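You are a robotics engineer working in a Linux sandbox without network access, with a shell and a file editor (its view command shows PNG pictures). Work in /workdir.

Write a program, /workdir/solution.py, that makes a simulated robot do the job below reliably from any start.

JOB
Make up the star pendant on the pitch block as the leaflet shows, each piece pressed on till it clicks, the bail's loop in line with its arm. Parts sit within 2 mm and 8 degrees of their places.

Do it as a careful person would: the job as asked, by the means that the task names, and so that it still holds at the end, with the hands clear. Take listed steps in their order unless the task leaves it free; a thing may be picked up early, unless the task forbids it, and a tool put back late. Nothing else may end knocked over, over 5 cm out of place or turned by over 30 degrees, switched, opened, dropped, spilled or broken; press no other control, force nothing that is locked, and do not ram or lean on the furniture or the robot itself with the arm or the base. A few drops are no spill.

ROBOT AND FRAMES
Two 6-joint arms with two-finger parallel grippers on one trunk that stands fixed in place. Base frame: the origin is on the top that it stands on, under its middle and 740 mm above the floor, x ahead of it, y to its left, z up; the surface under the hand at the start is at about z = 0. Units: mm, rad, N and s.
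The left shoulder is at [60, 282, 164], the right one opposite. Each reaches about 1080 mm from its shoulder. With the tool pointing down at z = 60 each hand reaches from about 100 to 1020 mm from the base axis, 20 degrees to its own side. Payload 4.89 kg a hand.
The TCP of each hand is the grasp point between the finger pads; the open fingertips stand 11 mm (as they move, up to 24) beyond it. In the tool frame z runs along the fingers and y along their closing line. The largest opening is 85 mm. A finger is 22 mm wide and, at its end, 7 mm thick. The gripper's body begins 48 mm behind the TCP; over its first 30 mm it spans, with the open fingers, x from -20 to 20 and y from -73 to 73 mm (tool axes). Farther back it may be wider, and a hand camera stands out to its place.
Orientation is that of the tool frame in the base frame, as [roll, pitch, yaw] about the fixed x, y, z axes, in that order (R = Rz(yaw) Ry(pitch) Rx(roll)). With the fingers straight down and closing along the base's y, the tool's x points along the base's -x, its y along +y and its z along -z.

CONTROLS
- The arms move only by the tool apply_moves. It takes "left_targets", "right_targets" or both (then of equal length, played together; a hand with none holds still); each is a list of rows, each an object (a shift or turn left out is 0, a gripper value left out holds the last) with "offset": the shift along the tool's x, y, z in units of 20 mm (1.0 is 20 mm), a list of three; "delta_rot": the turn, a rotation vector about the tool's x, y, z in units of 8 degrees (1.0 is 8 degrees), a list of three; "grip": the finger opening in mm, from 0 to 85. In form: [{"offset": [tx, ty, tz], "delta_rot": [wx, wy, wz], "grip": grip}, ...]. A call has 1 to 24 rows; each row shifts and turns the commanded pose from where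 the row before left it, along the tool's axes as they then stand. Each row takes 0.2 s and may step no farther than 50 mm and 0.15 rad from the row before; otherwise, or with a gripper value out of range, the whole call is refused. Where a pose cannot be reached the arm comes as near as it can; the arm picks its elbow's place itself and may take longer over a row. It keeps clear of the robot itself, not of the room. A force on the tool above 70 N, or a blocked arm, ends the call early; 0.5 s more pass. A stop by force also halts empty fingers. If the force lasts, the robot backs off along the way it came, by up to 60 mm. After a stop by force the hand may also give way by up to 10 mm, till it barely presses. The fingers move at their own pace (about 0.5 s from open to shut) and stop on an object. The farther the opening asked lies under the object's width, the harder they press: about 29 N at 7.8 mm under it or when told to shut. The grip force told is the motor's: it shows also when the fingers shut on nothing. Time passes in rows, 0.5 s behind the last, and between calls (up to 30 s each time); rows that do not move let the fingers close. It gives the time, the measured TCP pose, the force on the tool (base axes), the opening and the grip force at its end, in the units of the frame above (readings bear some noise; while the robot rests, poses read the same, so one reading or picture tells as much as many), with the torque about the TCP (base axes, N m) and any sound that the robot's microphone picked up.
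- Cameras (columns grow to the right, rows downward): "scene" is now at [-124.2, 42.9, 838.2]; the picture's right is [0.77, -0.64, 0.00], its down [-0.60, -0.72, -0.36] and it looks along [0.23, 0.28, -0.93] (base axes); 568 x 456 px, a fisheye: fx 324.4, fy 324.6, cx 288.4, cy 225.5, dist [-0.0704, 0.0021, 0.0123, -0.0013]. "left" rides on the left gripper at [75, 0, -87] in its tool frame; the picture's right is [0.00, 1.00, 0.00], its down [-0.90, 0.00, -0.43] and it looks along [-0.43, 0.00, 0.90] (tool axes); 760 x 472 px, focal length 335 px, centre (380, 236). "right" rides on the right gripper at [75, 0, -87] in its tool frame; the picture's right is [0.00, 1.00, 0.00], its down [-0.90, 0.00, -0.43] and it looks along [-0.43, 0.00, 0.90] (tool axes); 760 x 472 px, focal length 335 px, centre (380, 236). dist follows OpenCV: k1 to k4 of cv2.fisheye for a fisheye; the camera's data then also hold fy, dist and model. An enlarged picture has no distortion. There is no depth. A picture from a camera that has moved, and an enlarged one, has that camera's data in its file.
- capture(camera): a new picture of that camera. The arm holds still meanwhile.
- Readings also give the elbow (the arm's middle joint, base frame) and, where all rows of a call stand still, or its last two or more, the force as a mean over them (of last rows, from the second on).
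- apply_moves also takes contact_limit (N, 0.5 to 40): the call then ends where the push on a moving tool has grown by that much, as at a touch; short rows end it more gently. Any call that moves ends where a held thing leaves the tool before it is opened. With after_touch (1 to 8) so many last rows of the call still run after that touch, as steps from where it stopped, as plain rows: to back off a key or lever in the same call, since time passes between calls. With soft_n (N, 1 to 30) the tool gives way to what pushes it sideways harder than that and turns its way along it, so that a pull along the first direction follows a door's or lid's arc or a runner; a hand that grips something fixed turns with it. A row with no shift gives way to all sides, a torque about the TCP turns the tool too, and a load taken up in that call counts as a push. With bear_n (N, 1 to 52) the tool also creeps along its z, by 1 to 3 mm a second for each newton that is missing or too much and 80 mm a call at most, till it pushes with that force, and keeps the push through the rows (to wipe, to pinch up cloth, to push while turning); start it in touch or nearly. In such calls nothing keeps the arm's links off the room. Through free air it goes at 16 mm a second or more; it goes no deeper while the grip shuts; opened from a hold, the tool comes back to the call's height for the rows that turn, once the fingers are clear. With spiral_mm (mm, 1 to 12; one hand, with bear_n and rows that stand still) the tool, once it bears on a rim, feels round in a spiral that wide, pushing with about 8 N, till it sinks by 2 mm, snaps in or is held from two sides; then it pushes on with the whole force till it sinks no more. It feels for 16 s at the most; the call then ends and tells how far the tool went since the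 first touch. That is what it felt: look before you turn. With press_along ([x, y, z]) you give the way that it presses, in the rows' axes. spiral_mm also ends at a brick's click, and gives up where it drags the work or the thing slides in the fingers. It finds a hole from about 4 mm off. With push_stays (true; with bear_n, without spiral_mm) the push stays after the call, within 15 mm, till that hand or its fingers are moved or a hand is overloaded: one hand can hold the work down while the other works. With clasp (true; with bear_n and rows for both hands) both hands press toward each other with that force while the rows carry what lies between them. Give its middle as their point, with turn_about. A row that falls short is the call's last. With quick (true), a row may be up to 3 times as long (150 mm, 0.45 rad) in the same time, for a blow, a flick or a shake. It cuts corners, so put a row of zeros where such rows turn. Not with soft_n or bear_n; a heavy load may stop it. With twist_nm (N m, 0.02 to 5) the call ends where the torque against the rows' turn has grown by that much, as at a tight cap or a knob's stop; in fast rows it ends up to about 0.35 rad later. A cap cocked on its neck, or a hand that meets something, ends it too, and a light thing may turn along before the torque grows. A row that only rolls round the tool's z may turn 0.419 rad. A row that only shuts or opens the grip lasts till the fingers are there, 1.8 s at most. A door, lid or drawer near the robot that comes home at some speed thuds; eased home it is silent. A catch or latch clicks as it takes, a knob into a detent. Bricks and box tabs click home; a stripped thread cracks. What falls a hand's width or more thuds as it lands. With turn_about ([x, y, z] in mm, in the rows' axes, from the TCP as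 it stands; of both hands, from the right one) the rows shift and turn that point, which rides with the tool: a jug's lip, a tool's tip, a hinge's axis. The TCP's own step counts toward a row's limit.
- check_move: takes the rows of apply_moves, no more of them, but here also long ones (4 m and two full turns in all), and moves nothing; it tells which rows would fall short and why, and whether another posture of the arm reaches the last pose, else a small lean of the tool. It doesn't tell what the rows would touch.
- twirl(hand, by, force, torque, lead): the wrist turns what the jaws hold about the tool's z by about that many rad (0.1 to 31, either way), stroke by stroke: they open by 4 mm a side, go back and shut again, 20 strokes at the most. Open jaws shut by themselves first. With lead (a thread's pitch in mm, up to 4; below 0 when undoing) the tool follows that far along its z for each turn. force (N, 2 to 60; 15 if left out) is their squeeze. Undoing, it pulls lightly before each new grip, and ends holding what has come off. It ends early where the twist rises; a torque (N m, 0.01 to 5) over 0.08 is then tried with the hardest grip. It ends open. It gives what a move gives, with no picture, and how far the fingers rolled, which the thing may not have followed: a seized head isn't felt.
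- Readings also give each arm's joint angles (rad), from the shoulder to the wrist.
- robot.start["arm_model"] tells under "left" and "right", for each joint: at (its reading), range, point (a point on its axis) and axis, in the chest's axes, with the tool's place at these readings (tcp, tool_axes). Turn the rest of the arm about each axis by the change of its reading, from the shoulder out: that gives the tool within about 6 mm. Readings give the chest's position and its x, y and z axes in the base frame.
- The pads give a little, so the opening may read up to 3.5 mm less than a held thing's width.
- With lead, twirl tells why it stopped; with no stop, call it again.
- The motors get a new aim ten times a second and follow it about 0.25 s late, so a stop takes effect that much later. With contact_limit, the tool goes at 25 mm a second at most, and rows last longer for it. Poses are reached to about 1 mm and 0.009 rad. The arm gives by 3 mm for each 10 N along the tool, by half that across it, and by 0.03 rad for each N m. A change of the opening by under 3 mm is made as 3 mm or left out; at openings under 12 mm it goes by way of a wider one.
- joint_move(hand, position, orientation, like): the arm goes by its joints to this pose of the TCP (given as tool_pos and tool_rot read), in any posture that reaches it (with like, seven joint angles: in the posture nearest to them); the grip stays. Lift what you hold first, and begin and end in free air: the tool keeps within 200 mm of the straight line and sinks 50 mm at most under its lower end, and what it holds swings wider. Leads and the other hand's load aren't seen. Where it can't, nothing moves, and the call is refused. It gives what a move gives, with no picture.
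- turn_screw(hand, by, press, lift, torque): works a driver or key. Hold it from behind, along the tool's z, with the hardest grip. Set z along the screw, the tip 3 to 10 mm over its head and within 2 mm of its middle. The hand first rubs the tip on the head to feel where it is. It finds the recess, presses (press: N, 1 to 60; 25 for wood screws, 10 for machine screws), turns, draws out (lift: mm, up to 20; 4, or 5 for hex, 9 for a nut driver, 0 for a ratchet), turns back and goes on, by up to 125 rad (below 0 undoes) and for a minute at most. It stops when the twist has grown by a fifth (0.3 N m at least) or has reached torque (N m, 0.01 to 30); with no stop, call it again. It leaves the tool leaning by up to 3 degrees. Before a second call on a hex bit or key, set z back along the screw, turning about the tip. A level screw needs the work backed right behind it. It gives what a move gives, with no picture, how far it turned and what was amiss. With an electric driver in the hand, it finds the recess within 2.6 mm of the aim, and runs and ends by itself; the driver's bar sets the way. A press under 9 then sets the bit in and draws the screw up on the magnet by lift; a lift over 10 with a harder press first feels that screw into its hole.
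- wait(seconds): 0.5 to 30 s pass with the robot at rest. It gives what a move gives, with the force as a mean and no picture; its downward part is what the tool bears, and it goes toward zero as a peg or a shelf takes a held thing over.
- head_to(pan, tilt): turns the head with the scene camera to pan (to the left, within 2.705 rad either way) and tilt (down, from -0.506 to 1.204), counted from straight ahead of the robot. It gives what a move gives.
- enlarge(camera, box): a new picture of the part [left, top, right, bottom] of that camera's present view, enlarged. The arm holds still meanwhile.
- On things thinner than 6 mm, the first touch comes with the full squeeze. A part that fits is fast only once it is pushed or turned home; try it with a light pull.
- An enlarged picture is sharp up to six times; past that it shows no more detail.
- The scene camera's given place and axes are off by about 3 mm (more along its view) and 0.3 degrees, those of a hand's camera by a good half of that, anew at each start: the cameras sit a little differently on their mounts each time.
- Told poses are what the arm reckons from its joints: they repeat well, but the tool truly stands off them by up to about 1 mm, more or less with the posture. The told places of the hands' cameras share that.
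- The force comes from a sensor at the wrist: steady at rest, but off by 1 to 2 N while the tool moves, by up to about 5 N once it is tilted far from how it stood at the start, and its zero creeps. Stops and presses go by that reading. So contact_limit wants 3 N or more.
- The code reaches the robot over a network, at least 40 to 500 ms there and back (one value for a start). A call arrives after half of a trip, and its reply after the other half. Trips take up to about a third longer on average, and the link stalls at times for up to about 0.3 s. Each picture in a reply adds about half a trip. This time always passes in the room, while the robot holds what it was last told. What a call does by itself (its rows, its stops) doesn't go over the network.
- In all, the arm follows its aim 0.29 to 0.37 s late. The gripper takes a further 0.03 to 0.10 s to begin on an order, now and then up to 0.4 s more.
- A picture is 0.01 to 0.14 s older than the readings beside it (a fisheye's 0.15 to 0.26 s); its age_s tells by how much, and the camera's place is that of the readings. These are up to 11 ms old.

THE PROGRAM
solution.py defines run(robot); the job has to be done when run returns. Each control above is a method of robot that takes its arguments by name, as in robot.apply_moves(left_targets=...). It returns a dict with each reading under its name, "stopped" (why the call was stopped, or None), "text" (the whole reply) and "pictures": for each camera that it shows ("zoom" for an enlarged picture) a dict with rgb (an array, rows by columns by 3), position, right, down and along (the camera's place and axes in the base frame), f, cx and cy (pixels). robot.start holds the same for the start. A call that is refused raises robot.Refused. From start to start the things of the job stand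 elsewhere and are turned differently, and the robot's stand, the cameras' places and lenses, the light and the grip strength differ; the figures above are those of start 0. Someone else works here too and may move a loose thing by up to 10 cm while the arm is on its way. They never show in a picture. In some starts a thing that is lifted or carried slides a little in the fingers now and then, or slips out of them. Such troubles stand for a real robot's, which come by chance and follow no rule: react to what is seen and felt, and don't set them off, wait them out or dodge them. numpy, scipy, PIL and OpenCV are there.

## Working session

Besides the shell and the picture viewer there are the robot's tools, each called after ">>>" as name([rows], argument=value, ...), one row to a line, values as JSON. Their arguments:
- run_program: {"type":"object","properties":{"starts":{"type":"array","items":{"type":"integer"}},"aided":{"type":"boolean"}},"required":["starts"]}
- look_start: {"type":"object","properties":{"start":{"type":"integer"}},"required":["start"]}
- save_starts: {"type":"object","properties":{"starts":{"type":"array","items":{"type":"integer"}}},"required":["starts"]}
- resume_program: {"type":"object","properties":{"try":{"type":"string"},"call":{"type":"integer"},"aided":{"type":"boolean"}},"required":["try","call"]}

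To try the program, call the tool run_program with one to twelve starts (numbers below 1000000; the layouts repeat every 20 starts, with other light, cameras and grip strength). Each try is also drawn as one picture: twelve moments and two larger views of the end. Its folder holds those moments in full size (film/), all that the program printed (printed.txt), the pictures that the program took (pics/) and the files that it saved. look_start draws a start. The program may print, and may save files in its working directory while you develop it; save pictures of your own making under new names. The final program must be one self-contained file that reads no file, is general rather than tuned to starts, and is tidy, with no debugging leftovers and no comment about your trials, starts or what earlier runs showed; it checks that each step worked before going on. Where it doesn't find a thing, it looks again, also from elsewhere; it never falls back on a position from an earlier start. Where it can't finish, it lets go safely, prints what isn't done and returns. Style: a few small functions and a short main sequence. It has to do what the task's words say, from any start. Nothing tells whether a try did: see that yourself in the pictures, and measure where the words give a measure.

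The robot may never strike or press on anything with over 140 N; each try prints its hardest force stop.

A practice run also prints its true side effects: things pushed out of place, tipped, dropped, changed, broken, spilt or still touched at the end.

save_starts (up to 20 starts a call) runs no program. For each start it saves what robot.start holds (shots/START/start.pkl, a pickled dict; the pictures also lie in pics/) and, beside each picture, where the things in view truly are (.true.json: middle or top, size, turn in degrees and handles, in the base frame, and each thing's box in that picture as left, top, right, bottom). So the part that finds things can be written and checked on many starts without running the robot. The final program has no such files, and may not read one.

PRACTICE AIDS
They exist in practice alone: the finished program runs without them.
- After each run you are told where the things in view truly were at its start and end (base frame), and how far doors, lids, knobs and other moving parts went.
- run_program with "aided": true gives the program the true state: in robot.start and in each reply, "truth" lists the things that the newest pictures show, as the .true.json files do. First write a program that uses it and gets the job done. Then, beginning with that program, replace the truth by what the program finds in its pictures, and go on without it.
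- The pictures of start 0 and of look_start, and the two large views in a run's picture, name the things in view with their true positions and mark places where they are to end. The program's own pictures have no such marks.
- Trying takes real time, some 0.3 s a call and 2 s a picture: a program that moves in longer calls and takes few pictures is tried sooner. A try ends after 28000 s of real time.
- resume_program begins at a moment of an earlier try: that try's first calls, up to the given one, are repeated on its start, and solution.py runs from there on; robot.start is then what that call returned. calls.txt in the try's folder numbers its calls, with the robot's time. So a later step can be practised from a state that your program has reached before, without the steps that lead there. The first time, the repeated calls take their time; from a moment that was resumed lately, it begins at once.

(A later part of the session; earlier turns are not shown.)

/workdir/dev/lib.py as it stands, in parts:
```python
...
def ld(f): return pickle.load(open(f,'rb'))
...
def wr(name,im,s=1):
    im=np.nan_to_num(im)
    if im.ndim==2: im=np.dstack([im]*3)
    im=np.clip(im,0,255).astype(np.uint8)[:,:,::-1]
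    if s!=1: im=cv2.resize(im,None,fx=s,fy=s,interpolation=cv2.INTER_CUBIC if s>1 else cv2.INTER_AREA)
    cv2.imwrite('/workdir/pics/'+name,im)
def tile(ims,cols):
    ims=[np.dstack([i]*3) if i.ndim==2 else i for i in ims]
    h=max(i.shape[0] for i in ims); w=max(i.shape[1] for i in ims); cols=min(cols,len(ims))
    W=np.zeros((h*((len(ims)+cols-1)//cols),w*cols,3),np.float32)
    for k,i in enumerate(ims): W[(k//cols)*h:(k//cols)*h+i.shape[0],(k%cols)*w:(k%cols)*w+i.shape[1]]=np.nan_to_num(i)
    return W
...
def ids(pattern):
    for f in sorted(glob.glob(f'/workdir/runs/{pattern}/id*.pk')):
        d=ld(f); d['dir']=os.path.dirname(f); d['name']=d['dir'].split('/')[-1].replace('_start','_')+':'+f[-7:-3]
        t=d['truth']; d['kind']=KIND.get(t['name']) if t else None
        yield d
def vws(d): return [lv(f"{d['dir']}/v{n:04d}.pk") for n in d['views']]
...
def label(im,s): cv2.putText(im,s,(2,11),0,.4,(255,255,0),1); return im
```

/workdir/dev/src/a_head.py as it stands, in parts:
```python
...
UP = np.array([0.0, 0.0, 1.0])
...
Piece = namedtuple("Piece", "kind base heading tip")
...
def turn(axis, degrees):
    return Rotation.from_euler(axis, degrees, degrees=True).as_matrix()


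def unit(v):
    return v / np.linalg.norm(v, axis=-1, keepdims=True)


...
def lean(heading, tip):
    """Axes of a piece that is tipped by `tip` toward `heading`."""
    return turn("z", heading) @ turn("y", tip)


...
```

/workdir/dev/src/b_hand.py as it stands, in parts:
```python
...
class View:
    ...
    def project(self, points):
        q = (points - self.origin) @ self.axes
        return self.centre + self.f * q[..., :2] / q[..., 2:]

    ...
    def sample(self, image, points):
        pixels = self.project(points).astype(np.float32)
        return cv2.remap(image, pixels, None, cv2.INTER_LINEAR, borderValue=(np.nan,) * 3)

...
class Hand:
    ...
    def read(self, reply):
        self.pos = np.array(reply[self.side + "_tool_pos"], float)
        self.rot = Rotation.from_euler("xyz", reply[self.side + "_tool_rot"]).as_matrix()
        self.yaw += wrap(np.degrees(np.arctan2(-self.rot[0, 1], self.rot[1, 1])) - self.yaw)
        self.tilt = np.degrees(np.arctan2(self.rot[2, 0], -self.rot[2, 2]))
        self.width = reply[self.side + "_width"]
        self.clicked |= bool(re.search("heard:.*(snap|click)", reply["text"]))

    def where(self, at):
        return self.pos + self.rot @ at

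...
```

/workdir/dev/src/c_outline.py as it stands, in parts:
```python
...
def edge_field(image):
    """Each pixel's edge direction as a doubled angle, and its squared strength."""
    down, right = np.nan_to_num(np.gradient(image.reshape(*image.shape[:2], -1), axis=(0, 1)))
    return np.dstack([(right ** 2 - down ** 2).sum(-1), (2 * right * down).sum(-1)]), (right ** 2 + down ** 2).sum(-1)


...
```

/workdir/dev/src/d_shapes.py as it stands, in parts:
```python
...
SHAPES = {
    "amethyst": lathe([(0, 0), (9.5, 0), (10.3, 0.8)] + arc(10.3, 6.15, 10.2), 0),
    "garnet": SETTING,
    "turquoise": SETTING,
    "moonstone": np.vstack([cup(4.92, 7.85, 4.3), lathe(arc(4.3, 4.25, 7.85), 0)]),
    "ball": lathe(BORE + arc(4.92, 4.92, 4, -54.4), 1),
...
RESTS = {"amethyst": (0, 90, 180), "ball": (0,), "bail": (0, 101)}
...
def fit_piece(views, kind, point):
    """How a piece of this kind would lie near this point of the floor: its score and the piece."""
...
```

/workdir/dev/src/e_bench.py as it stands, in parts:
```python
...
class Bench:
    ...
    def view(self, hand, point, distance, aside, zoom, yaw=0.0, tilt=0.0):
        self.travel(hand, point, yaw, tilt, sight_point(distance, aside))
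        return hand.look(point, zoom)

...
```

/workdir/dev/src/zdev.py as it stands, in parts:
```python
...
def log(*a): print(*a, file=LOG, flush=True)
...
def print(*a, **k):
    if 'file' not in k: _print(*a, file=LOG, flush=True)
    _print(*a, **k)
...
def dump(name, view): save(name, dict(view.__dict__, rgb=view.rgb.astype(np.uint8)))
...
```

View /workdir/pics/a.png

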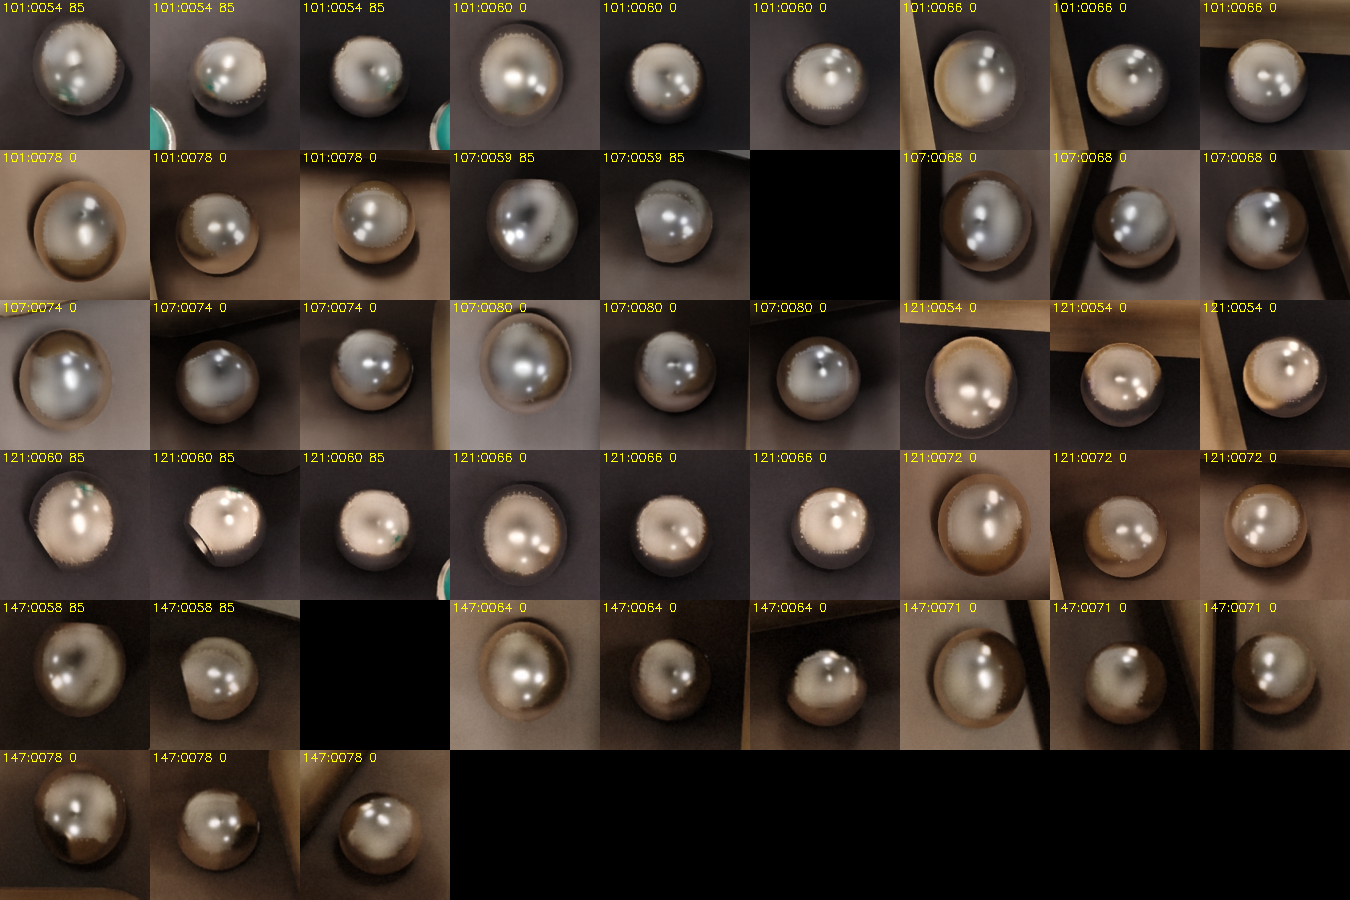

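```bash
cd /workdir/dev; cat > r1.py <<'E'
from lib import *
import time, sys
from multiprocessing import Pool
cv2.setNumThreads(1)
RESTS['ball']=(0,85)
def pale_sketch(view, piece):
    shape, axes, eye = SHAPES[piece.kind], lean(piece.heading, piece.tip), unit(view.origin - piece.base)
    normals = shape[:, 3:6] @ axes.T
    facing = normals @ eye
    front = facing > -0.1
    points = shape[front, :3] @ axes.T + piece.base
    up = 2*facing[front]*normals[front,2]-eye[2]
    pale = np.where(shape[front,6]>0, np.clip((up+0.4)/0.3,0,1), 1)
    pixels = np.rint((view.project(points) - 0.5) / 2).astype(int)
    corner = pixels.min(0) - 10
    image = np.zeros(pixels.max(0)[::-1] - corner[::-1] + 11, np.float32)
    order = np.argsort(points @ eye)
    image[tuple((pixels[order] - corner).T[::-1])] = pale[order]
    return image, corner
def ncc(views,piece):
    out=[]
    for v in views:
        im,c=pale_sketch(v,piece)
        b=cv2.resize(np.log(v.rgb[...,2]+15),(380,236),interpolation=cv2.INTER_AREA)
        p=cv2.getRectSubPix(b,im.shape[::-1],(c[0]+(im.shape[1]-1)/2,c[1]+(im.shape[0]-1)/2))
        out.append(np.corrcoef(im.ravel(),p.ravel())[0,1])
    return out
def fp(views, kind, point, tip):
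    RESTS[kind]=(tip,)
    return fit_piece(views,kind,point)
def work(d):
    V=vws(d); t0=time.time(); r={}
    for kind,tip in (('ball',0),('ball',85),('moonstone',0),('moonstone',90),('bail',0),('bail',101)):
        s,p=fp(V,kind,d['point'],tip); r[kind,tip]=(s,ncc(V,p),tuple(p))
    return d,r,time.time()-t0
if __name__=='__main__':
    D=[d for d in ids('016*') if d['colour']=='silver']
    with Pool(2) as P: R=P.map(work,D)
    pickle.dump(R,open('r1.pk','wb'))
    for d,r,t in sorted(R,key=lambda x:str(x[0]['kind'])):
        print(d['name'][4:],(d['kind'] or '-')[:4],d['truth'] and d['truth']['tilt'],' '.join('%s%d %4.1f/%.2f'%(k[0][:3],k[1],v[0],np.mean(v[1])) for k,v in r.items()),'%.1fs'%t)
E
time python r1.py
```

```text
101:0084 - None bal0 -26.1/-0.03 bal85 -22.4/-0.24 moo0 -7.7/-0.09 moo90 -6.2/-0.12 bai0 -23.6/0.08 bai101 -35.9/-0.09 7.4s
101:0090 - None bal0 -28.4/0.32 bal85 -21.5/0.37 moo0 -11.7/-0.24 moo90 -10.1/-0.20 bai0 -20.1/-0.20 bai101 -39.3/0.16 6.8s
101:0096 - None bal0 -33.5/-0.06 bal85 -31.0/-0.03 moo0 -48.7/-0.05 moo90 -17.4/0.03 bai0 -25.9/-0.02 bai101 -56.1/-0.00 7.5s
107:0089 - None bal0 22.2/0.13 bal85 20.7/0.06 moo0  6.4/-0.17 moo90  3.0/-0.17 bai0  0.6/-0.11 bai101 -29.8/-0.07 4.4s
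107:0095 - None bal0 -29.0/0.04 bal85 -28.9/-0.25 moo0 -47.6/0.07 moo90 -43.4/-0.24 bai0 -52.8/-0.11 bai101 -52.0/-0.15 6.8s
107:0101 - None bal0 -27.9/-0.11 bal85 -24.7/-0.28 moo0 -41.6/-0.21 moo90 -12.8/-0.14 bai0 -47.8/-0.19 bai101 -44.9/-0.19 7.2s
111:0065 - None bal0  7.1/-0.31 bal85 14.6/-0.40 moo0 -8.4/-0.24 moo90 -2.9/-0.43 bai0 -19.2/-0.13 bai101 -58.4/0.07 7.7s
111:0084 - None bal0 -0.2/0.06 bal85  2.7/0.05 moo0 -17.4/0.10 moo90 -19.6/0.06 bai0 -17.1/0.03 bai101 -27.9/-0.02 8.0s
112:0084 - None bal0  0.7/0.05 bal85  2.2/0.03 moo0 -15.7/0.01 moo90 -13.5/0.02 bai0 -19.3/-0.13 bai101 -49.6/-0.08 8.4s
112:0090 - None bal0  8.0/0.01 bal85 10.0/0.01 moo0 -10.9/0.03 moo90 -8.8/0.09 bai0 -9.1/-0.06 bai101 -45.8/0.15 7.9s
112:0096 - None bal0  0.2/0.11 bal85 -2.1/-0.03 moo0 -15.9/0.21 moo90 -16.6/-0.33 bai0 -12.6/-0.07 bai101 -44.4/-0.03 7.9s
113:0083 - None bal0 -7.4/-0.02 bal85  1.9/-0.00 moo0 -22.5/0.09 moo90 -19.8/0.04 bai0 -30.2/0.17 bai101 -36.9/0.19 7.3s
113:0089 - None bal0 -11.0/-0.08 bal85  3.6/-0.13 moo0 -30.5/-0.12 moo90 -14.5/-0.07 bai0 -16.7/-0.15 bai101 -29.3/-0.14 7.9s
113:0096 - None bal0 -25.6/0.24 bal85 -21.1/0.27 moo0 -42.2/0.20 moo90 -7.6/0.38 bai0 -9.8/0.27 bai101 -41.2/0.14 7.6s
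121:0084 - None bal0 -27.6/0.38 bal85 -22.8/0.38 moo0 -43.0/-0.17 moo90 -17.4/-0.20 bai0 -46.0/0.18 bai101 -48.4/0.11 8.2s
121:0090 - None bal0 -2.0/0.05 bal85  5.7/0.39 moo0 -21.5/0.30 moo90 -13.5/0.32 bai0 -17.3/0.17 bai101 -50.5/0.22 7.7s
121:0096 - None bal0 -7.0/0.33 bal85  0.6/0.32 moo0 -20.9/0.30 moo90 -8.9/-0.14 bai0 -26.1/0.25 bai101 -45.7/-0.08 7.1s
127:0069 - None bal0 21.0/-0.02 bal85 22.3/-0.04 moo0  6.4/-0.14 moo90  4.1/-0.20 bai0  1.6/-0.21 bai101 -27.1/-0.04 5.6s
127:0096 - None bal0 -26.9/0.02 bal85 -21.8/0.26 moo0 -38.4/-0.26 moo90 -15.7/-0.18 bai0 -30.5/-0.16 bai101 -23.8/-0.05 7.2s
127:0106 - None bal0 -27.7/0.05 bal85 -21.2/0.29 moo0 -45.5/0.29 moo90 -11.9/-0.18 bai0 -17.5/-0.01 bai101 -47.8/0.19 6.3s
141:0084 - None bal0 -25.5/-0.01 bal85 -22.6/-0.29 moo0 -37.3/-0.04 moo90 -11.9/0.29 bai0 -10.1/0.23 bai101 -46.0/-0.18 7.2s
141:0090 - None bal0 -28.3/-0.28 bal85 -22.1/0.31 moo0 -44.5/0.28 moo90 -6.5/-0.11 bai0 -21.2/-0.01 bai101 -41.9/-0.17 6.6s
141:0096 - None bal0 -2.7/-0.01 bal85  1.4/-0.06 moo0 -21.5/-0.02 moo90 -17.7/-0.05 bai0 -26.9/0.02 bai101 -54.1/0.15 7.3s
147:0085 - None bal0 17.1/0.02 bal85 19.8/0.00 moo0  5.4/0.05 moo90  6.8/-0.08 bai0  3.4/-0.07 bai101 -31.5/-0.14 6.1s
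147:0091 - None bal0 -30.0/-0.22 bal85 -27.3/0.02 moo0 -46.1/-0.08 moo90 -12.2/0.02 bai0 -51.6/-0.19 bai101 -50.0/-0.13 7.9s
147:0097 - None bal0 -23.8/-0.20 bal85 -24.2/-0.28 moo0 -43.6/-0.11 moo90 -12.0/0.01 bai0 -17.3/-0.03 bai101 -44.4/-0.23 7.4s
101:0048 bail 101 bal0 22.3/-0.24 bal85 23.5/-0.25 moo0 15.4/0.06 moo90 16.0/-0.05 bai0 -7.6/-0.01 bai101 37.9/0.76 7.9s
107:0055 bail 101 bal0 30.4/-0.26 bal85 33.6/-0.27 moo0 28.9/0.03 moo90 -1.9/0.10 bai0 -9.0/-0.04 bai101 51.6/0.76 8.8s
111:0059 bail 0 bal0  2.2/-0.02 bal85  3.9/-0.11 moo0 -14.1/-0.12 moo90 -7.1/0.15 bai0 31.9/0.75 bai101 -36.9/-0.04 8.1s
112:0053 bail 101 bal0 24.6/-0.26 bal85 29.5/-0.28 moo0 22.4/0.07 moo90 -4.9/0.14 bai0 -13.5/-0.14 bai101 52.0/0.82 7.8s
113:0065 bail 101 bal0 10.1/-0.28 bal85  9.0/-0.22 moo0  3.6/-0.07 moo90  7.7/-0.17 bai0 -24.6/-0.08 bai101 31.3/0.56 8.2s
119:0065 bail 0 bal0 -13.6/0.58 bal85  2.7/0.07 moo0 -21.4/-0.04 moo90 -7.2/-0.06 bai0 39.8/0.80 bai101 -34.3/0.02 7.1s
121:0048 bail 101 bal0 27.7/-0.30 bal85 29.3/-0.30 moo0 25.2/0.02 moo90 -7.5/0.01 bai0 -13.5/-0.06 bai101 21.7/0.83 8.1s
127:0055 bail 101 bal0 27.2/-0.24 bal85 29.1/-0.25 moo0 23.3/-0.00 moo90 -6.5/0.10 bai0 -13.4/-0.10 bai101 38.9/0.75 8.8s
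141:0048 bail 101 bal0 24.4/-0.25 bal85 27.1/-0.10 moo0 20.8/-0.00 moo90 24.9/-0.02 bai0 14.8/-0.10 bai101 40.8/0.75 7.9s
147:0054 bail 101 bal0 28.3/-0.24 bal85 27.5/-0.22 moo0 26.1/0.04 moo90 -0.6/0.11 bai0 -12.9/-0.10 bai101 36.3/0.80 6.4s
101:0054 ball 85 bal0 18.2/0.85 bal85 21.1/0.85 moo0 -15.3/0.63 moo90 -14.6/-0.12 bai0 -27.6/0.50 bai101 -27.2/-0.11 8.4s
101:0060 ball 0 bal0 17.5/0.85 bal85 17.6/0.86 moo0 -13.5/0.53 moo90 -21.0/-0.31 bai0 -29.0/0.54 bai101 -30.4/-0.07 8.1s
101:0066 ball 0 bal0 20.8/0.81 bal85 19.1/0.82 moo0 -8.0/0.56 moo90 -12.8/-0.25 bai0 -25.2/0.57 bai101 -18.1/-0.12 7.8s
101:0078 ball 0 bal0 27.7/0.45 bal85 25.1/0.46 moo0 -0.8/0.14 moo90 -13.6/0.11 bai0 -22.4/0.15 bai101 -18.1/-0.06 6.3s
107:0059 ball 85 bal0 31.5/0.86 bal85 39.8/0.86 moo0  3.9/0.70 moo90  4.0/-0.33 bai0 -3.8/-0.24 bai101  2.3/0.00 5.4s
107:0068 ball 0 bal0 27.6/0.55 bal85 24.5/0.55 moo0  6.7/0.39 moo90 -9.6/0.07 bai0 -19.4/0.33 bai101 -15.9/-0.05 9.0s
107:0074 ball 0 bal0 30.5/0.58 bal85 31.3/0.59 moo0 -2.3/0.21 moo90 -10.7/-0.02 bai0 -24.0/0.27 bai101 -19.6/-0.15 8.8s
107:0080 ball 0 bal0 28.9/0.53 bal85 28.2/0.54 moo0  1.3/0.23 moo90 -16.3/0.23 bai0 -14.1/0.20 bai101 -14.2/-0.02 7.9s
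111:0047 ball 0 bal0 27.5/0.85 bal85 26.6/0.86 moo0 -4.5/0.60 moo90 -18.3/-0.34 bai0 -26.0/-0.14 bai101 -23.7/-0.08 7.2s
111:0053 ball 0 bal0 26.9/0.86 bal85 27.5/0.86 moo0 -2.5/0.67 moo90 -3.4/0.42 bai0 -23.6/0.04 bai101 -30.8/-0.04 8.1s
111:0072 ball 0 bal0 29.2/0.45 bal85 24.0/0.46 moo0 -4.1/0.32 moo90 -3.6/0.24 bai0 -17.0/0.12 bai101 -18.6/-0.05 9.0s
111:0078 ball 0 bal0 43.8/0.57 bal85 44.3/0.57 moo0  9.7/0.43 moo90 -10.5/-0.38 bai0 -10.2/-0.22 bai101 -20.4/-0.09 7.6s
112:0059 ball 0 bal0 23.5/0.88 bal85 22.1/0.88 moo0 -10.7/0.55 moo90 -15.1/-0.28 bai0 -14.3/-0.20 bai101 -24.9/-0.08 7.5s
112:0066 ball 0 bal0 21.4/0.84 bal85 20.8/0.84 moo0 -12.5/0.50 moo90 -20.6/0.49 bai0 -13.2/0.04 bai101 -28.1/0.00 7.4s
112:0072 ball 0 bal0 25.0/0.84 bal85 23.0/0.84 moo0 -7.3/0.58 moo90 -15.7/-0.19 bai0 -7.5/0.03 bai101 -24.9/-0.01 9.6s
112:0078 ball 0 bal0 33.0/0.65 bal85 32.3/0.66 moo0 -6.0/0.47 moo90 -16.0/-0.02 bai0 -18.6/0.02 bai101 -23.7/-0.06 9.5s
113:0053 ball 0 bal0 19.9/0.84 bal85 19.6/0.81 moo0 -10.3/0.62 moo90 -9.4/-0.28 bai0 -24.1/-0.05 bai101 -19.7/0.04 8.5s
113:0059 ball 0 bal0 -5.2/0.10 bal85  8.4/0.59 moo0  1.2/0.48 moo90 -11.7/-0.32 bai0 -16.3/-0.18 bai101 -26.3/-0.06 8.5s
113:0071 ball 0 bal0 30.2/0.34 bal85 24.2/0.33 moo0  1.8/0.12 moo90 -18.6/0.13 bai0 -28.4/0.11 bai101 -20.8/-0.10 8.2s
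113:0077 ball 0 bal0 25.1/0.41 bal85 23.4/0.42 moo0 -6.5/0.09 moo90 -17.3/0.16 bai0 -27.1/0.06 bai101 -27.3/0.01 8.4s
119:0053 ball 0 bal0 25.7/0.88 bal85 28.5/0.88 moo0 -6.8/0.57 moo90 -13.3/-0.15 bai0 -13.3/0.51 bai101 -18.8/-0.10 9.7s
119:0059 ball 0 bal0 18.5/0.84 bal85 15.2/0.84 moo0 -10.5/0.59 moo90 -13.0/0.04 bai0 -23.0/-0.07 bai101 -23.0/-0.06 8.0s
119:0071 ball 0 bal0 20.3/0.65 bal85 17.6/0.65 moo0 -5.4/0.31 moo90 -16.8/-0.11 bai0 -21.8/-0.12 bai101 -19.0/-0.06 6.9s
121:0054 ball 0 bal0 40.4/0.86 bal85 37.5/0.85 moo0 -4.2/0.59 moo90 -15.5/0.49 bai0 -30.4/0.57 bai101 -20.8/0.12 8.2s
121:0060 ball 85 bal0  3.4/0.90 bal85  7.4/0.90 moo0 -18.1/-0.28 moo90 -22.3/-0.33 bai0 -27.6/-0.09 bai101 -33.4/0.03 8.0s
121:0066 ball 0 bal0 20.3/0.93 bal85 22.9/0.93 moo0 -16.6/0.59 moo90 -20.3/0.59 bai0 -23.5/0.64 bai101 -28.4/0.48 8.0s
121:0072 ball 0 bal0 28.2/0.62 bal85 29.0/0.63 moo0 -4.3/0.25 moo90 -22.9/-0.50 bai0 -33.0/-0.33 bai101 -33.5/-0.32 7.7s
127:0061 ball 85 bal0 20.3/0.73 bal85 25.7/0.73 moo0 -5.7/0.49 moo90  3.0/-0.01 bai0 -5.4/-0.22 bai101  0.7/-0.18 5.2s
127:0078 ball 0 bal0 20.1/0.51 bal85 21.8/0.52 moo0 -7.8/0.38 moo90 -4.7/0.07 bai0  3.3/-0.28 bai101 -15.3/-0.12 7.7s
127:0084 ball 0 bal0 21.7/0.46 bal85 19.3/0.46 moo0 -9.5/0.15 moo90 -15.0/0.07 bai0 -28.6/0.16 bai101 -26.6/-0.12 7.3s
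127:0090 ball 0 bal0 18.9/0.46 bal85 23.9/0.46 moo0 -7.7/0.16 moo90 -15.0/0.02 bai0 -22.9/0.12 bai101 -16.5/-0.06 8.3s
141:0054 ball 85 bal0 13.6/0.84 bal85 18.8/0.85 moo0 -16.5/0.60 moo90 -14.3/-0.10 bai0 -17.6/-0.14 bai101 -27.8/0.43 7.3s
141:0060 ball 0 bal0 19.8/0.88 bal85 18.6/0.87 moo0 -8.6/0.53 moo90 -20.9/-0.26 bai0 -25.9/-0.26 bai101 -29.3/0.04 8.0s
141:0066 ball 0 bal0 18.4/0.81 bal85 19.2/0.82 moo0 -6.5/0.57 moo90 -17.7/-0.15 bai0 -23.5/-0.22 bai101 -20.7/-0.17 7.3s
141:0078 ball 0 bal0 23.1/0.41 bal85 21.7/0.42 moo0  1.7/0.15 moo90 -16.6/-0.30 bai0 -20.3/0.07 bai101 -22.7/-0.33 7.9s
147:0058 ball 85 bal0 17.6/0.89 bal85 30.1/0.89 moo0 -10.2/0.72 moo90  5.4/-0.35 bai0  4.8/-0.17 bai101 -19.9/-0.01 5.6s
147:0064 ball 0 bal0  6.6/0.61 bal85  2.9/0.55 moo0 -10.1/0.22 moo90 -13.5/0.06 bai0 -29.3/0.26 bai101 -24.5/-0.15 8.4s
147:0071 ball 0 bal0 13.6/0.49 bal85 15.3/0.48 moo0 -6.5/0.01 moo90 -7.0/-0.14 bai0 -9.0/-0.23 bai101 -20.6/-0.09 7.2s
147:0078 ball 0 bal0  7.4/0.70 bal85  9.5/0.70 moo0 -19.1/0.43 moo90 -23.7/0.37 bai0 -30.9/0.37 bai101 -29.7/0.06 7.3s
101:0072 moon 90 bal0 -3.8/0.58 bal85 -0.2/0.59 moo0 -20.0/0.48 moo90 41.7/0.69 bai0 -35.1/0.35 bai101 -31.5/0.18 6.7s
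107:0049 moon 90 bal0  0.1/0.63 bal85  2.2/0.63 moo0 -16.8/-0.17 moo90 31.5/0.75 bai0 -22.4/-0.13 bai101 -26.7/0.18 8.9s
111:0035 moon 90 bal0 -6.1/-0.32 bal85  0.6/-0.35 moo0 -23.2/-0.29 moo90 41.2/0.84 bai0 -23.1/-0.18 bai101 -24.9/-0.08 6.2s
112:0047 moon 90 bal0  1.2/-0.26 bal85  4.8/-0.22 moo0 -17.0/0.53 moo90 31.4/0.87 bai0 -28.6/-0.19 bai101 -27.7/0.11 8.6s
113:0047 moon 90 bal0 -6.8/0.57 bal85 -1.4/0.54 moo0 -15.2/0.65 moo90 41.0/0.84 bai0 -28.0/0.52 bai101 -33.2/0.09 7.6s
119:0041 moon 90 bal0  0.8/0.64 bal85  3.0/0.63 moo0 -22.9/0.64 moo90 29.9/0.91 bai0 -32.6/0.54 bai101 -29.4/0.17 8.2s
121:0078 moon 90 bal0 -9.1/0.60 bal85 -6.4/0.59 moo0 -31.7/0.49 moo90 24.1/0.82 bai0 -28.0/-0.11 bai101 -36.3/0.24 6.7s
127:0049 moon 90 bal0 -7.2/0.62 bal85 -2.6/0.63 moo0 -27.2/0.49 moo90 13.9/0.71 bai0 -24.4/-0.12 bai101 -23.7/0.28 6.5s
141:0072 moon 90 bal0 -4.1/0.59 bal85 -2.1/0.58 moo0 -18.5/0.46 moo90 38.0/0.68 bai0 -181.8/-0.23 bai101 -37.4/0.12 8.2s
147:0048 moon 90 bal0 -3.3/0.65 bal85  0.9/0.65 moo0 -17.3/-0.12 moo90 18.7/0.81 bai0 -19.6/-0.10 bai101 -29.5/0.20 7.2s
real	5m34.540s
user	10m10.050s
sys	0m32.371s
```

```bash
cd /workdir/dev; cat > r2.py <<'E'
from lib import *
R=ld('r1.pk'); ims=[]
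L=[(d,r) for d,r,t in R if d['kind']=='ball']
L.sort(key=lambda x:-x[0]['truth']['tilt'])
for d,r in L[:6]+[x for x in L if x[0]['name'][4:] in('113:0059','127:0090','119:0053','147:0064','147:0078','121:0066')]:
    V=vws(d); p=Piece(*r['ball',d['truth']['tilt']][2]); c=p.base+4*lean(p.heading,p.tip)[:,2]
    v=V[0]; s=np.arange(-6.5,6.5,0.06); g=c+np.dstack([*np.meshgrid(s,s),np.zeros((len(s),)*2)])
    im=v.sample(v.rgb,g); e=np.sqrt(edge_field(cv2.GaussianBlur(np.log(im+15),(0,0),1.3))[1])
    ims+=[label(im.copy(),d['name'][4:]+' %d'%d['truth']['tilt']),np.sqrt(e)*700]
    print(d['name'],c,unit(v.origin-c),p.heading,d['truth']['centre'])
wr('a.png',tile(ims,6))
E
python r2.py
```

```text
016_101:0054 [283.64 -79.16   9.42] [0.   0.01 1.  ] 231.0 [283.0, -80.0, 11.0]
016_107:0059 [376.56 -19.33   4.62] [-0.   -0.01  1.  ] 294.0 [376.0, -20.0, 5.0]
016_121:0060 [282.9  -80.33   9.42] [-0.   -0.01  1.  ] -9.0 [283.0, -80.0, 11.0]
016_127:0061 [375.19 -20.52   4.07] [ 0.01 -0.01  1.  ] 294.0 [376.0, -20.0, 5.0]
016_141:0054 [284.99 -80.65   9.12] [-0.    0.01  1.  ] 190.5 [283.0, -80.0, 11.0]
016_147:0058 [376.07 -19.01   3.67] [0.   0.01 1.  ] 297.0 [376.0, -20.0, 5.0]
016_113:0059 [ 188.54 -167.69    5.5 ] [0.05 0.04 1.  ] 0 [194.0, -159.0, 10.0]
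016_119:0053 [ 309.13 -129.64    9.45] [-0.01  0.01  1.  ] 0 [310.0, -131.0, 10.0]
016_121:0066 [ 273.01 -136.69    9.45] [0.   0.01 1.  ] 0 [274.0, -137.0, 10.0]
016_127:0090 [288.58 -22.18   3.55] [ 0.   -0.02  1.  ] 0 [289.0, -21.0, 4.0]
016_147:0064 [289.17 -20.49   2.55] [-0.02 -0.01  1.  ] 0 [289.0, -21.0, 4.0]
016_147:0078 [317.28 -22.1    3.15] [-0.01  0.    1.  ] 0 [317.0, -23.0, 4.0]
```

View /workdir/pics/a.png

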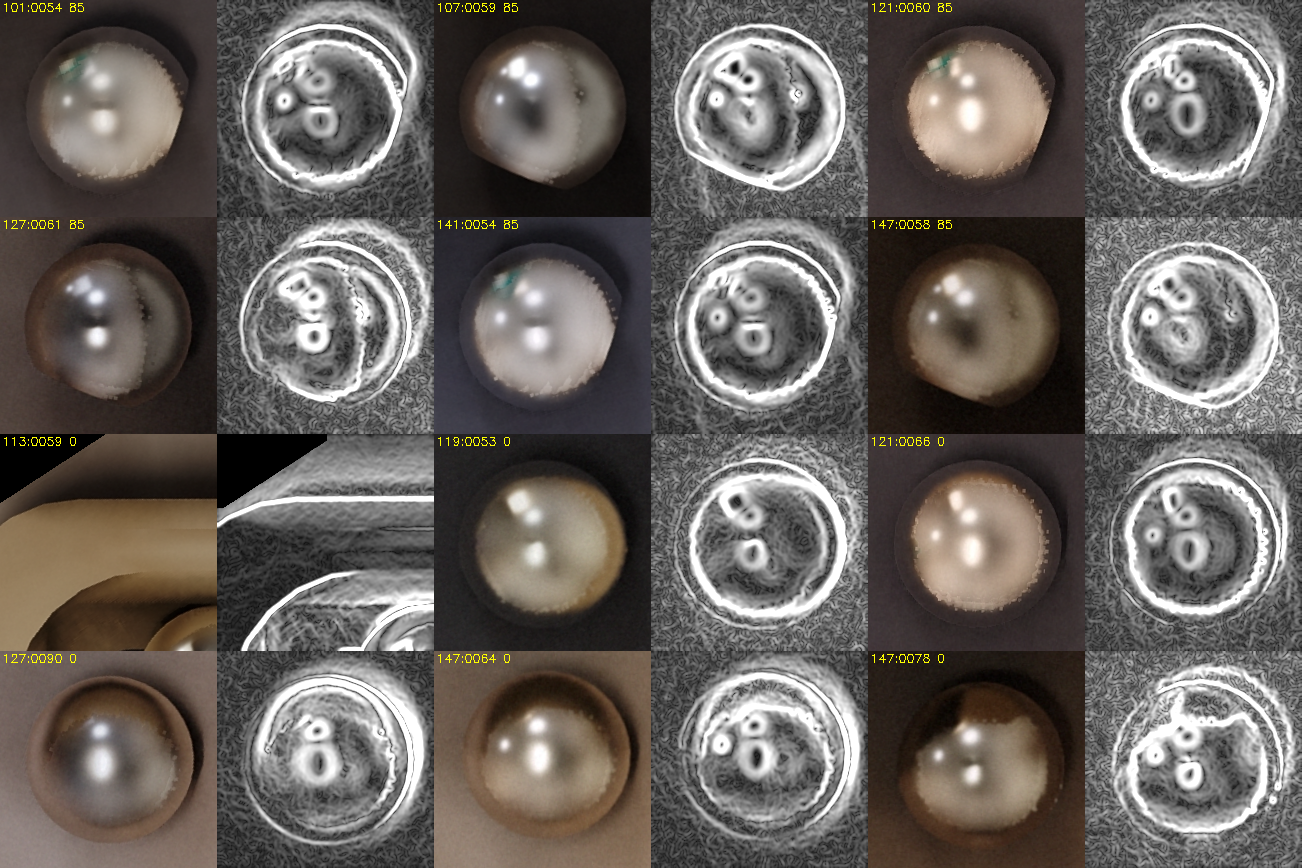

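```bash
cd /workdir/dev; cat > r3.py <<'E'
from lib import *
R=ld('r1.pk')
L=[(d,r) for d,r,t in R if d['kind']=='ball' and d['name'][4:]!='113:0059']
L.sort(key=lambda x:-x[0]['truth']['tilt'])
def sharp(v,img,c,bend,rr,half):
    s=np.arange(-half,half+.01,.1)[:,None]; d=np.arange(3,6,.03)
    out=[]
    for a in range(0,360,2):
        pts=np.dstack([d-bend*s**2+0*s, s+0*d, 0*s+0*d])@turn('z',a).T+c
        p=v.sample(img,pts)
        g=ndimage.gaussian_filter1d(p,1.5,axis=1,order=1)-ndimage.gaussian_filter1d(p,5,axis=1,order=1)
        m=np.linalg.norm(g.mean(0),axis=-1); w=np.sqrt((g**2).sum(-1)); n=np.linalg.norm((g/(ndimage.maximum_filter1d(w,13,axis=1)[...,None]+.002)).mean(0),axis=-1)
        k=(d>rr[0])&(d<rr[1]); out.append((m[k].max(),n[k].max(),d[k][n[k].argmax()]))
    return np.array(out)
for d,r in L:
    V=vws(d); p=Piece(*r['ball',0][2]); c=p.base+4*UP; v=V[0]; img=np.log(v.rgb+15)
    C=sharp(v,img,c,.015,(3.85,4.55),2.3); A=sharp(v,img,c,.106,(4.7,5.15),2.)
    i=C[:,0].argmax(); j=C[:,1].argmax(); k=(C[:,1]-A[:,1]).argmax()
    print(d['name'][4:],d['truth']['tilt'],'raw %.3f@%d  norm %.2f@%d d%.2f arc %.2f  diff %.2f@%d'%(C[i,0],2*i,C[j,1],2*j,C[j,2],A[j,1],(C-A)[k,1],2*k))
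E
python r3.py
```

```text
101:0054 85 raw 0.165@18  norm 0.69@18 d4.26 arc 0.21  diff 0.48@18
107:0059 85 raw 0.193@112  norm 0.91@112 d4.26 arc 0.19  diff 0.72@112
121:0060 85 raw 0.297@18  norm 0.84@18 d4.20 arc 0.31  diff 0.53@18
127:0061 85 raw 0.052@114  norm 0.44@294 d4.26 arc 0.92  diff 0.20@114
141:0054 85 raw 0.155@18  norm 0.66@18 d4.23 arc 0.16  diff 0.50@18
147:0058 85 raw 0.158@112  norm 0.88@112 d4.26 arc 0.30  diff 0.58@112
101:0060 0 raw 0.035@4  norm 0.50@234 d3.96 arc 0.86  diff -0.10@74
101:0066 0 raw 0.027@164  norm 0.62@258 d4.02 arc 0.84  diff 0.11@164
101:0078 0 raw 0.018@334  norm 0.42@86 d4.23 arc 0.94  diff -0.01@240
107:0068 0 raw 0.041@94  norm 0.45@90 d4.14 arc 0.82  diff 0.14@16
107:0074 0 raw 0.019@236  norm 0.48@84 d3.93 arc 0.64  diff -0.13@66
107:0080 0 raw 0.025@254  norm 0.57@334 d4.50 arc 0.35  diff 0.22@334
111:0047 0 raw 0.065@130  norm 0.49@192 d4.23 arc 0.85  diff -0.34@28
111:0053 0 raw 0.049@344  norm 0.52@206 d3.90 arc 0.62  diff -0.09@206
111:0072 0 raw 0.015@256  norm 0.47@266 d4.14 arc 0.92  diff 0.05@230
111:0078 0 raw 0.042@88  norm 0.57@70 d4.08 arc 0.97  diff -0.40@70
112:0059 0 raw 0.072@72  norm 0.50@72 d3.93 arc 0.57  diff 0.02@192
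112:0066 0 raw 0.038@316  norm 0.43@96 d4.41 arc 0.67  diff -0.25@96
112:0072 0 raw 0.023@22  norm 0.48@198 d4.02 arc 0.63  diff -0.15@198
112:0078 0 raw 0.039@332  norm 0.45@242 d4.38 arc 0.91  diff -0.07@32
113:0053 0 raw 0.041@134  norm 0.49@192 d3.99 arc 0.55  diff -0.00@206
113:0071 0 raw 0.019@332  norm 0.48@62 d4.23 arc 0.78  diff 0.02@232
113:0077 0 raw 0.021@0  norm 0.35@224 d4.29 arc 0.39  diff -0.03@224
119:0053 0 raw 0.024@150  norm 0.52@152 d3.99 arc 0.75  diff -0.06@28
119:0059 0 raw 0.027@320  norm 0.59@320 d4.02 arc 0.85  diff 0.12@204
119:0071 0 raw 0.026@326  norm 0.57@326 d4.11 arc 0.44  diff 0.13@326
121:0054 0 raw 0.047@182  norm 0.37@260 d3.99 arc 0.78  diff -0.40@256
121:0066 0 raw 0.042@140  norm 0.48@176 d4.05 arc 0.77  diff -0.29@176
121:0072 0 raw 0.047@350  norm 0.59@350 d3.99 arc 0.92  diff -0.01@236
127:0078 0 raw 0.038@52  norm 0.42@354 d4.23 arc 0.75  diff 0.15@26
127:0084 0 raw 0.024@322  norm 0.45@88 d3.96 arc 0.34  diff 0.11@90
127:0090 0 raw 0.033@304  norm 0.49@70 d4.14 arc 0.32  diff 0.17@70
141:0060 0 raw 0.036@4  norm 0.41@232 d4.05 arc 0.83  diff -0.31@86
141:0066 0 raw 0.027@78  norm 0.49@260 d4.08 arc 0.96  diff 0.18@192
141:0078 0 raw 0.018@326  norm 0.50@110 d4.32 arc 0.98  diff 0.00@40
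147:0064 0 raw 0.017@358  norm 0.42@358 d4.02 arc 0.42  diff 0.11@174
147:0071 0 raw 0.019@238  norm 0.42@348 d4.26 arc 0.98  diff -0.01@48
147:0078 0 raw 0.034@256  norm 0.52@92 d4.47 arc 0.27  diff 0.37@358
```

```bash
cd /workdir/dev; cat > r3.py <<'E'
from lib import *
import time
R=ld('r1.pk')
L=[(d,r) for d,r,t in R if d['kind']=='ball' and d['name'][4:]!='113:0059']
L.sort(key=lambda x:-x[0]['truth']['tilt'])
def rim_edge(view, image, centre, heading):
    axis, eye = lean(heading, 85)[:, 2], unit(view.origin - centre)
    near = unit(eye - axis * (axis @ eye))
    swing = np.linspace(-0.9, 0.9, 40)[:, None, None]
    tracks = centre - axis * np.arange(3.0, 5.0, 0.03)[:, None] + 2.87 * (np.cos(swing) * near + np.sin(swing) * np.cross(axis, near))
    profile = view.sample(image, tracks).mean(0)
    fall = np.subtract(*(ndimage.gaussian_filter1d(profile, blur, axis=0, order=1) for blur in (1.5, 5)))
    return np.linalg.norm(fall[22:45], axis=1).max() * (axis @ eye < 0.3)
for d,r in L:
    V=vws(d); p=Piece(*r['ball',0][2]); c=p.base+4*UP; I=[np.log(v.rgb+15) for v in V]; t0=time.time()
    C=np.array([[rim_edge(v,i,c,h) for v,i in zip(V,I)] for h in range(0,360,3)])
    S=C.sum(1)/(C>0).sum(1); i=S.argmax(); Q=C.sum(1); j=Q.argmax()
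    print(d['name'][4:],d['truth']['tilt'],'mean %.3f@%d'%(S[i],3*i),C[i]*100,'max each',C.max(0)*100,'med',np.array([np.median(c[c>0]) for c in C.T])*100)
E
python r3.py
```

```text
101:0054 85 mean 0.140@198 [15.61 12.39  0.  ] max each [15.61 12.39  3.06] med [1.44 1.07 0.84]
107:0059 85 mean 0.165@294 [18.16 14.78] max each [18.16 14.78] med [1.06 0.6 ]
121:0060 85 mean 0.265@198 [27.52 25.47  0.  ] max each [27.52 25.47  2.48] med [2.13 1.55 1.27]
127:0061 85 mean 0.111@294 [ 4.52 17.66] max each [ 4.99 17.66] med [1.4  0.67]
141:0054 85 mean 0.162@198 [15.13 17.26  0.  ] max each [15.13 17.26  2.45] med [1.46 1.11 1.08]
147:0058 85 mean 0.132@294 [14.01 12.4 ] max each [14.22 12.4 ] med [1.22 0.76]
101:0060 0 mean 0.023@192 [2.83 0.   1.83] max each [3.14 2.86 2.4 ] med [1.13 0.65 0.87]
101:0066 0 mean 0.064@120 [3.07 0.   9.8 ] max each [4.42 9.   9.8 ] med [1.59 0.87 0.76]
101:0078 0 mean 0.019@153 [2.54 0.   1.29] max each [2.54 2.59 2.38] med [1.12 0.45 0.85]
107:0068 0 mean 0.023@273 [3.33 0.   1.29] max each [3.33 2.84 5.25] med [0.99 0.53 0.63]
107:0074 0 mean 0.033@105 [1.32 0.   5.37] max each [2.39 3.88 5.43] med [0.78 0.72 0.77]
107:0080 0 mean 0.033@138 [1.36 0.   5.31] max each [2.91 4.62 6.06] med [0.77 0.67 0.72]
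111:0047 0 mean 0.035@309 [5.58 0.   1.4 ] max each [5.58 1.77 3.34] med [1.9  0.76 0.94]
111:0053 0 mean 0.029@165 [4.35 0.   1.41] max each [4.35 3.83 3.5 ] med [0.82 0.94 0.95]
111:0072 0 mean 0.039@21 [1.08 9.23 1.39] max each [2.03 9.23 1.39] med [1.08 0.71 0.6 ]
111:0078 0 mean 0.049@228 [2.78 0.   7.02] max each [3.68 5.51 7.02] med [1.42 0.6  0.5 ]
112:0059 0 mean 0.049@132 [2.21 7.62 0.  ] max each [6.5  7.62 5.98] med [1.59 1.34 0.79]
112:0066 0 mean 0.035@24 [0.92 0.   6.14] max each [4.94 3.65 6.14] med [1.6  1.04 1.37]
112:0072 0 mean 0.031@282 [3.14 0.   0.  ] max each [3.83 2.11 2.84] med [1.55 0.83 0.93]
112:0078 0 mean 0.022@255 [3.57 0.74 0.  ] max each [3.57 1.87 1.53] med [1.24 0.69 0.45]
113:0053 0 mean 0.036@150 [2.53 0.   4.6 ] max each [3.48 3.49 4.6 ] med [1.32 1.01 0.82]
113:0071 0 mean 0.037@213 [1.25 6.23 0.  ] max each [2.7  6.43 4.17] med [0.73 0.61 0.61]
113:0077 0 mean 0.044@282 [1.59 0.   7.28] max each [2.14 8.32 7.28] med [1.06 0.67 0.69]
119:0053 0 mean 0.032@168 [1.62 4.78 0.  ] max each [3.35 5.08 5.19] med [1.14 0.86 0.86]
119:0059 0 mean 0.018@183 [1.78 0.   0.  ] max each [2.55 2.07 1.29] med [0.99 0.76 0.71]
119:0071 0 mean 0.025@144 [2.46 0.   0.  ] max each [2.46 2.71 2.41] med [0.72 0.62 0.6 ]
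121:0054 0 mean 0.075@138 [ 2.78  0.   12.19] max each [ 4.75 16.18 12.19] med [2.95 1.86 1.63]
121:0066 0 mean 0.032@168 [2.54 0.   3.79] max each [4.   4.06 3.96] med [1.68 1.39 1.48]
121:0072 0 mean 0.030@171 [4.29 0.   1.79] max each [4.29 2.33 3.13] med [1.31 0.71 1.12]
127:0078 0 mean 0.028@333 [2.06 5.32 1.14] max each [3.61 5.32 2.54] med [1.38 0.85 0.97]
127:0084 0 mean 0.049@135 [2.99 0.   6.89] max each [3.31 4.42 6.94] med [1.08 0.76 1.03]
127:0090 0 mean 0.045@123 [3.62 5.34 0.  ] max each [3.88 5.34 6.15] med [1.26 1.1  0.73]
141:0060 0 mean 0.030@138 [2.96 0.   0.  ] max each [3.06 3.03 2.02] med [1.21 0.82 0.94]
141:0066 0 mean 0.065@141 [ 2.61 10.38  0.  ] max each [ 3.44 10.5   8.44] med [1.55 1.17 0.81]
141:0078 0 mean 0.022@210 [1.43 0.   2.92] max each [2.47 3.3  3.04] med [1.29 0.58 0.77]
147:0064 0 mean 0.021@123 [0.74 3.51 0.  ] max each [1.62 3.51 2.18] med [0.75 0.89 0.8 ]
147:0071 0 mean 0.019@12 [1.24 3.47 1.12] max each [2.27 3.47 2.11] med [1.01 0.78 0.74]
147:0078 0 mean 0.028@105 [1.82 4.87 1.83] max each [3.85 5.02 2.16] med [1.57 0.84 0.72]
```

```bash
cd /workdir/dev; python - <<'E'
import re
s=open('r3.py').read()
s=s.replace("""    profile = view.sample(image, tracks).mean(0)
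    fall = np.subtract(*(ndimage.gaussian_filter1d(profile, blur, axis=0, order=1) for blur in (1.5, 5)))
    return np.linalg.norm(fall[22:45], axis=1).max() * (axis @ eye < 0.3)""",
"""    profile = view.sample(image, tracks).mean(-1)
    fall = np.subtract(*(ndimage.gaussian_filter1d(profile, blur, axis=1, order=1) for blur in (1.5, 5)))[:,22:45]
    if MODE==0: q=abs(fall.mean(0)).max()
    elif MODE==1: q=abs(np.median(fall,0)).max()
    elif MODE==2: q=(np.sign(fall)*abs(fall)**.5).mean(0).max()**2
    elif MODE==3: q=abs((np.sign(fall)*abs(fall)**.5).mean(0)).max()**2
    elif MODE==4: q=max(np.percentile(fall,25,0).max(),np.percentile(-fall,25,0).max(),1e-4)
    return max(q,1e-5) * (axis @ eye < 0.3)""")
s=s[:s.index('for d,r in L:')]+'''
O=[]
for d,r in L:
    V=vws(d); p=Piece(*r['ball',0][2]); c=p.base+4*UP; I=[np.log(v.rgb+15) for v in V]; o=[]
    for MODE in range(5):
        C=np.array([[rim_edge(v,i,c,h) for v,i in zip(V,I)] for h in range(0,360,3)])
        o+=[((np.sqrt(C).sum(1)/(C>0).sum(1))**2).max()]
    O.append(o)
O=np.array(O)*100; print(O[:6]); print(np.sort(O[6:],0)[-4:])
'''
open('r4.py','w').write(s)
E
python r4.py
```

```text
[[ 8.05  8.24  3.1   6.47  2.56]
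 [ 9.47  8.66  4.08  9.    6.27]
 [15.17 12.72  9.23 13.56  8.14]
 [ 5.77  4.79  2.42  4.35  2.83]
 [ 9.34  9.55  3.77  7.77  4.47]
 [ 7.59  8.01  3.52  7.14  5.48]]
[[2.73 2.71 1.39 1.75 1.09]
 [3.38 2.79 1.5  1.92 1.14]
 [3.54 3.32 1.62 2.17 1.23]
 [3.84 3.84 1.75 2.33 1.28]]
```

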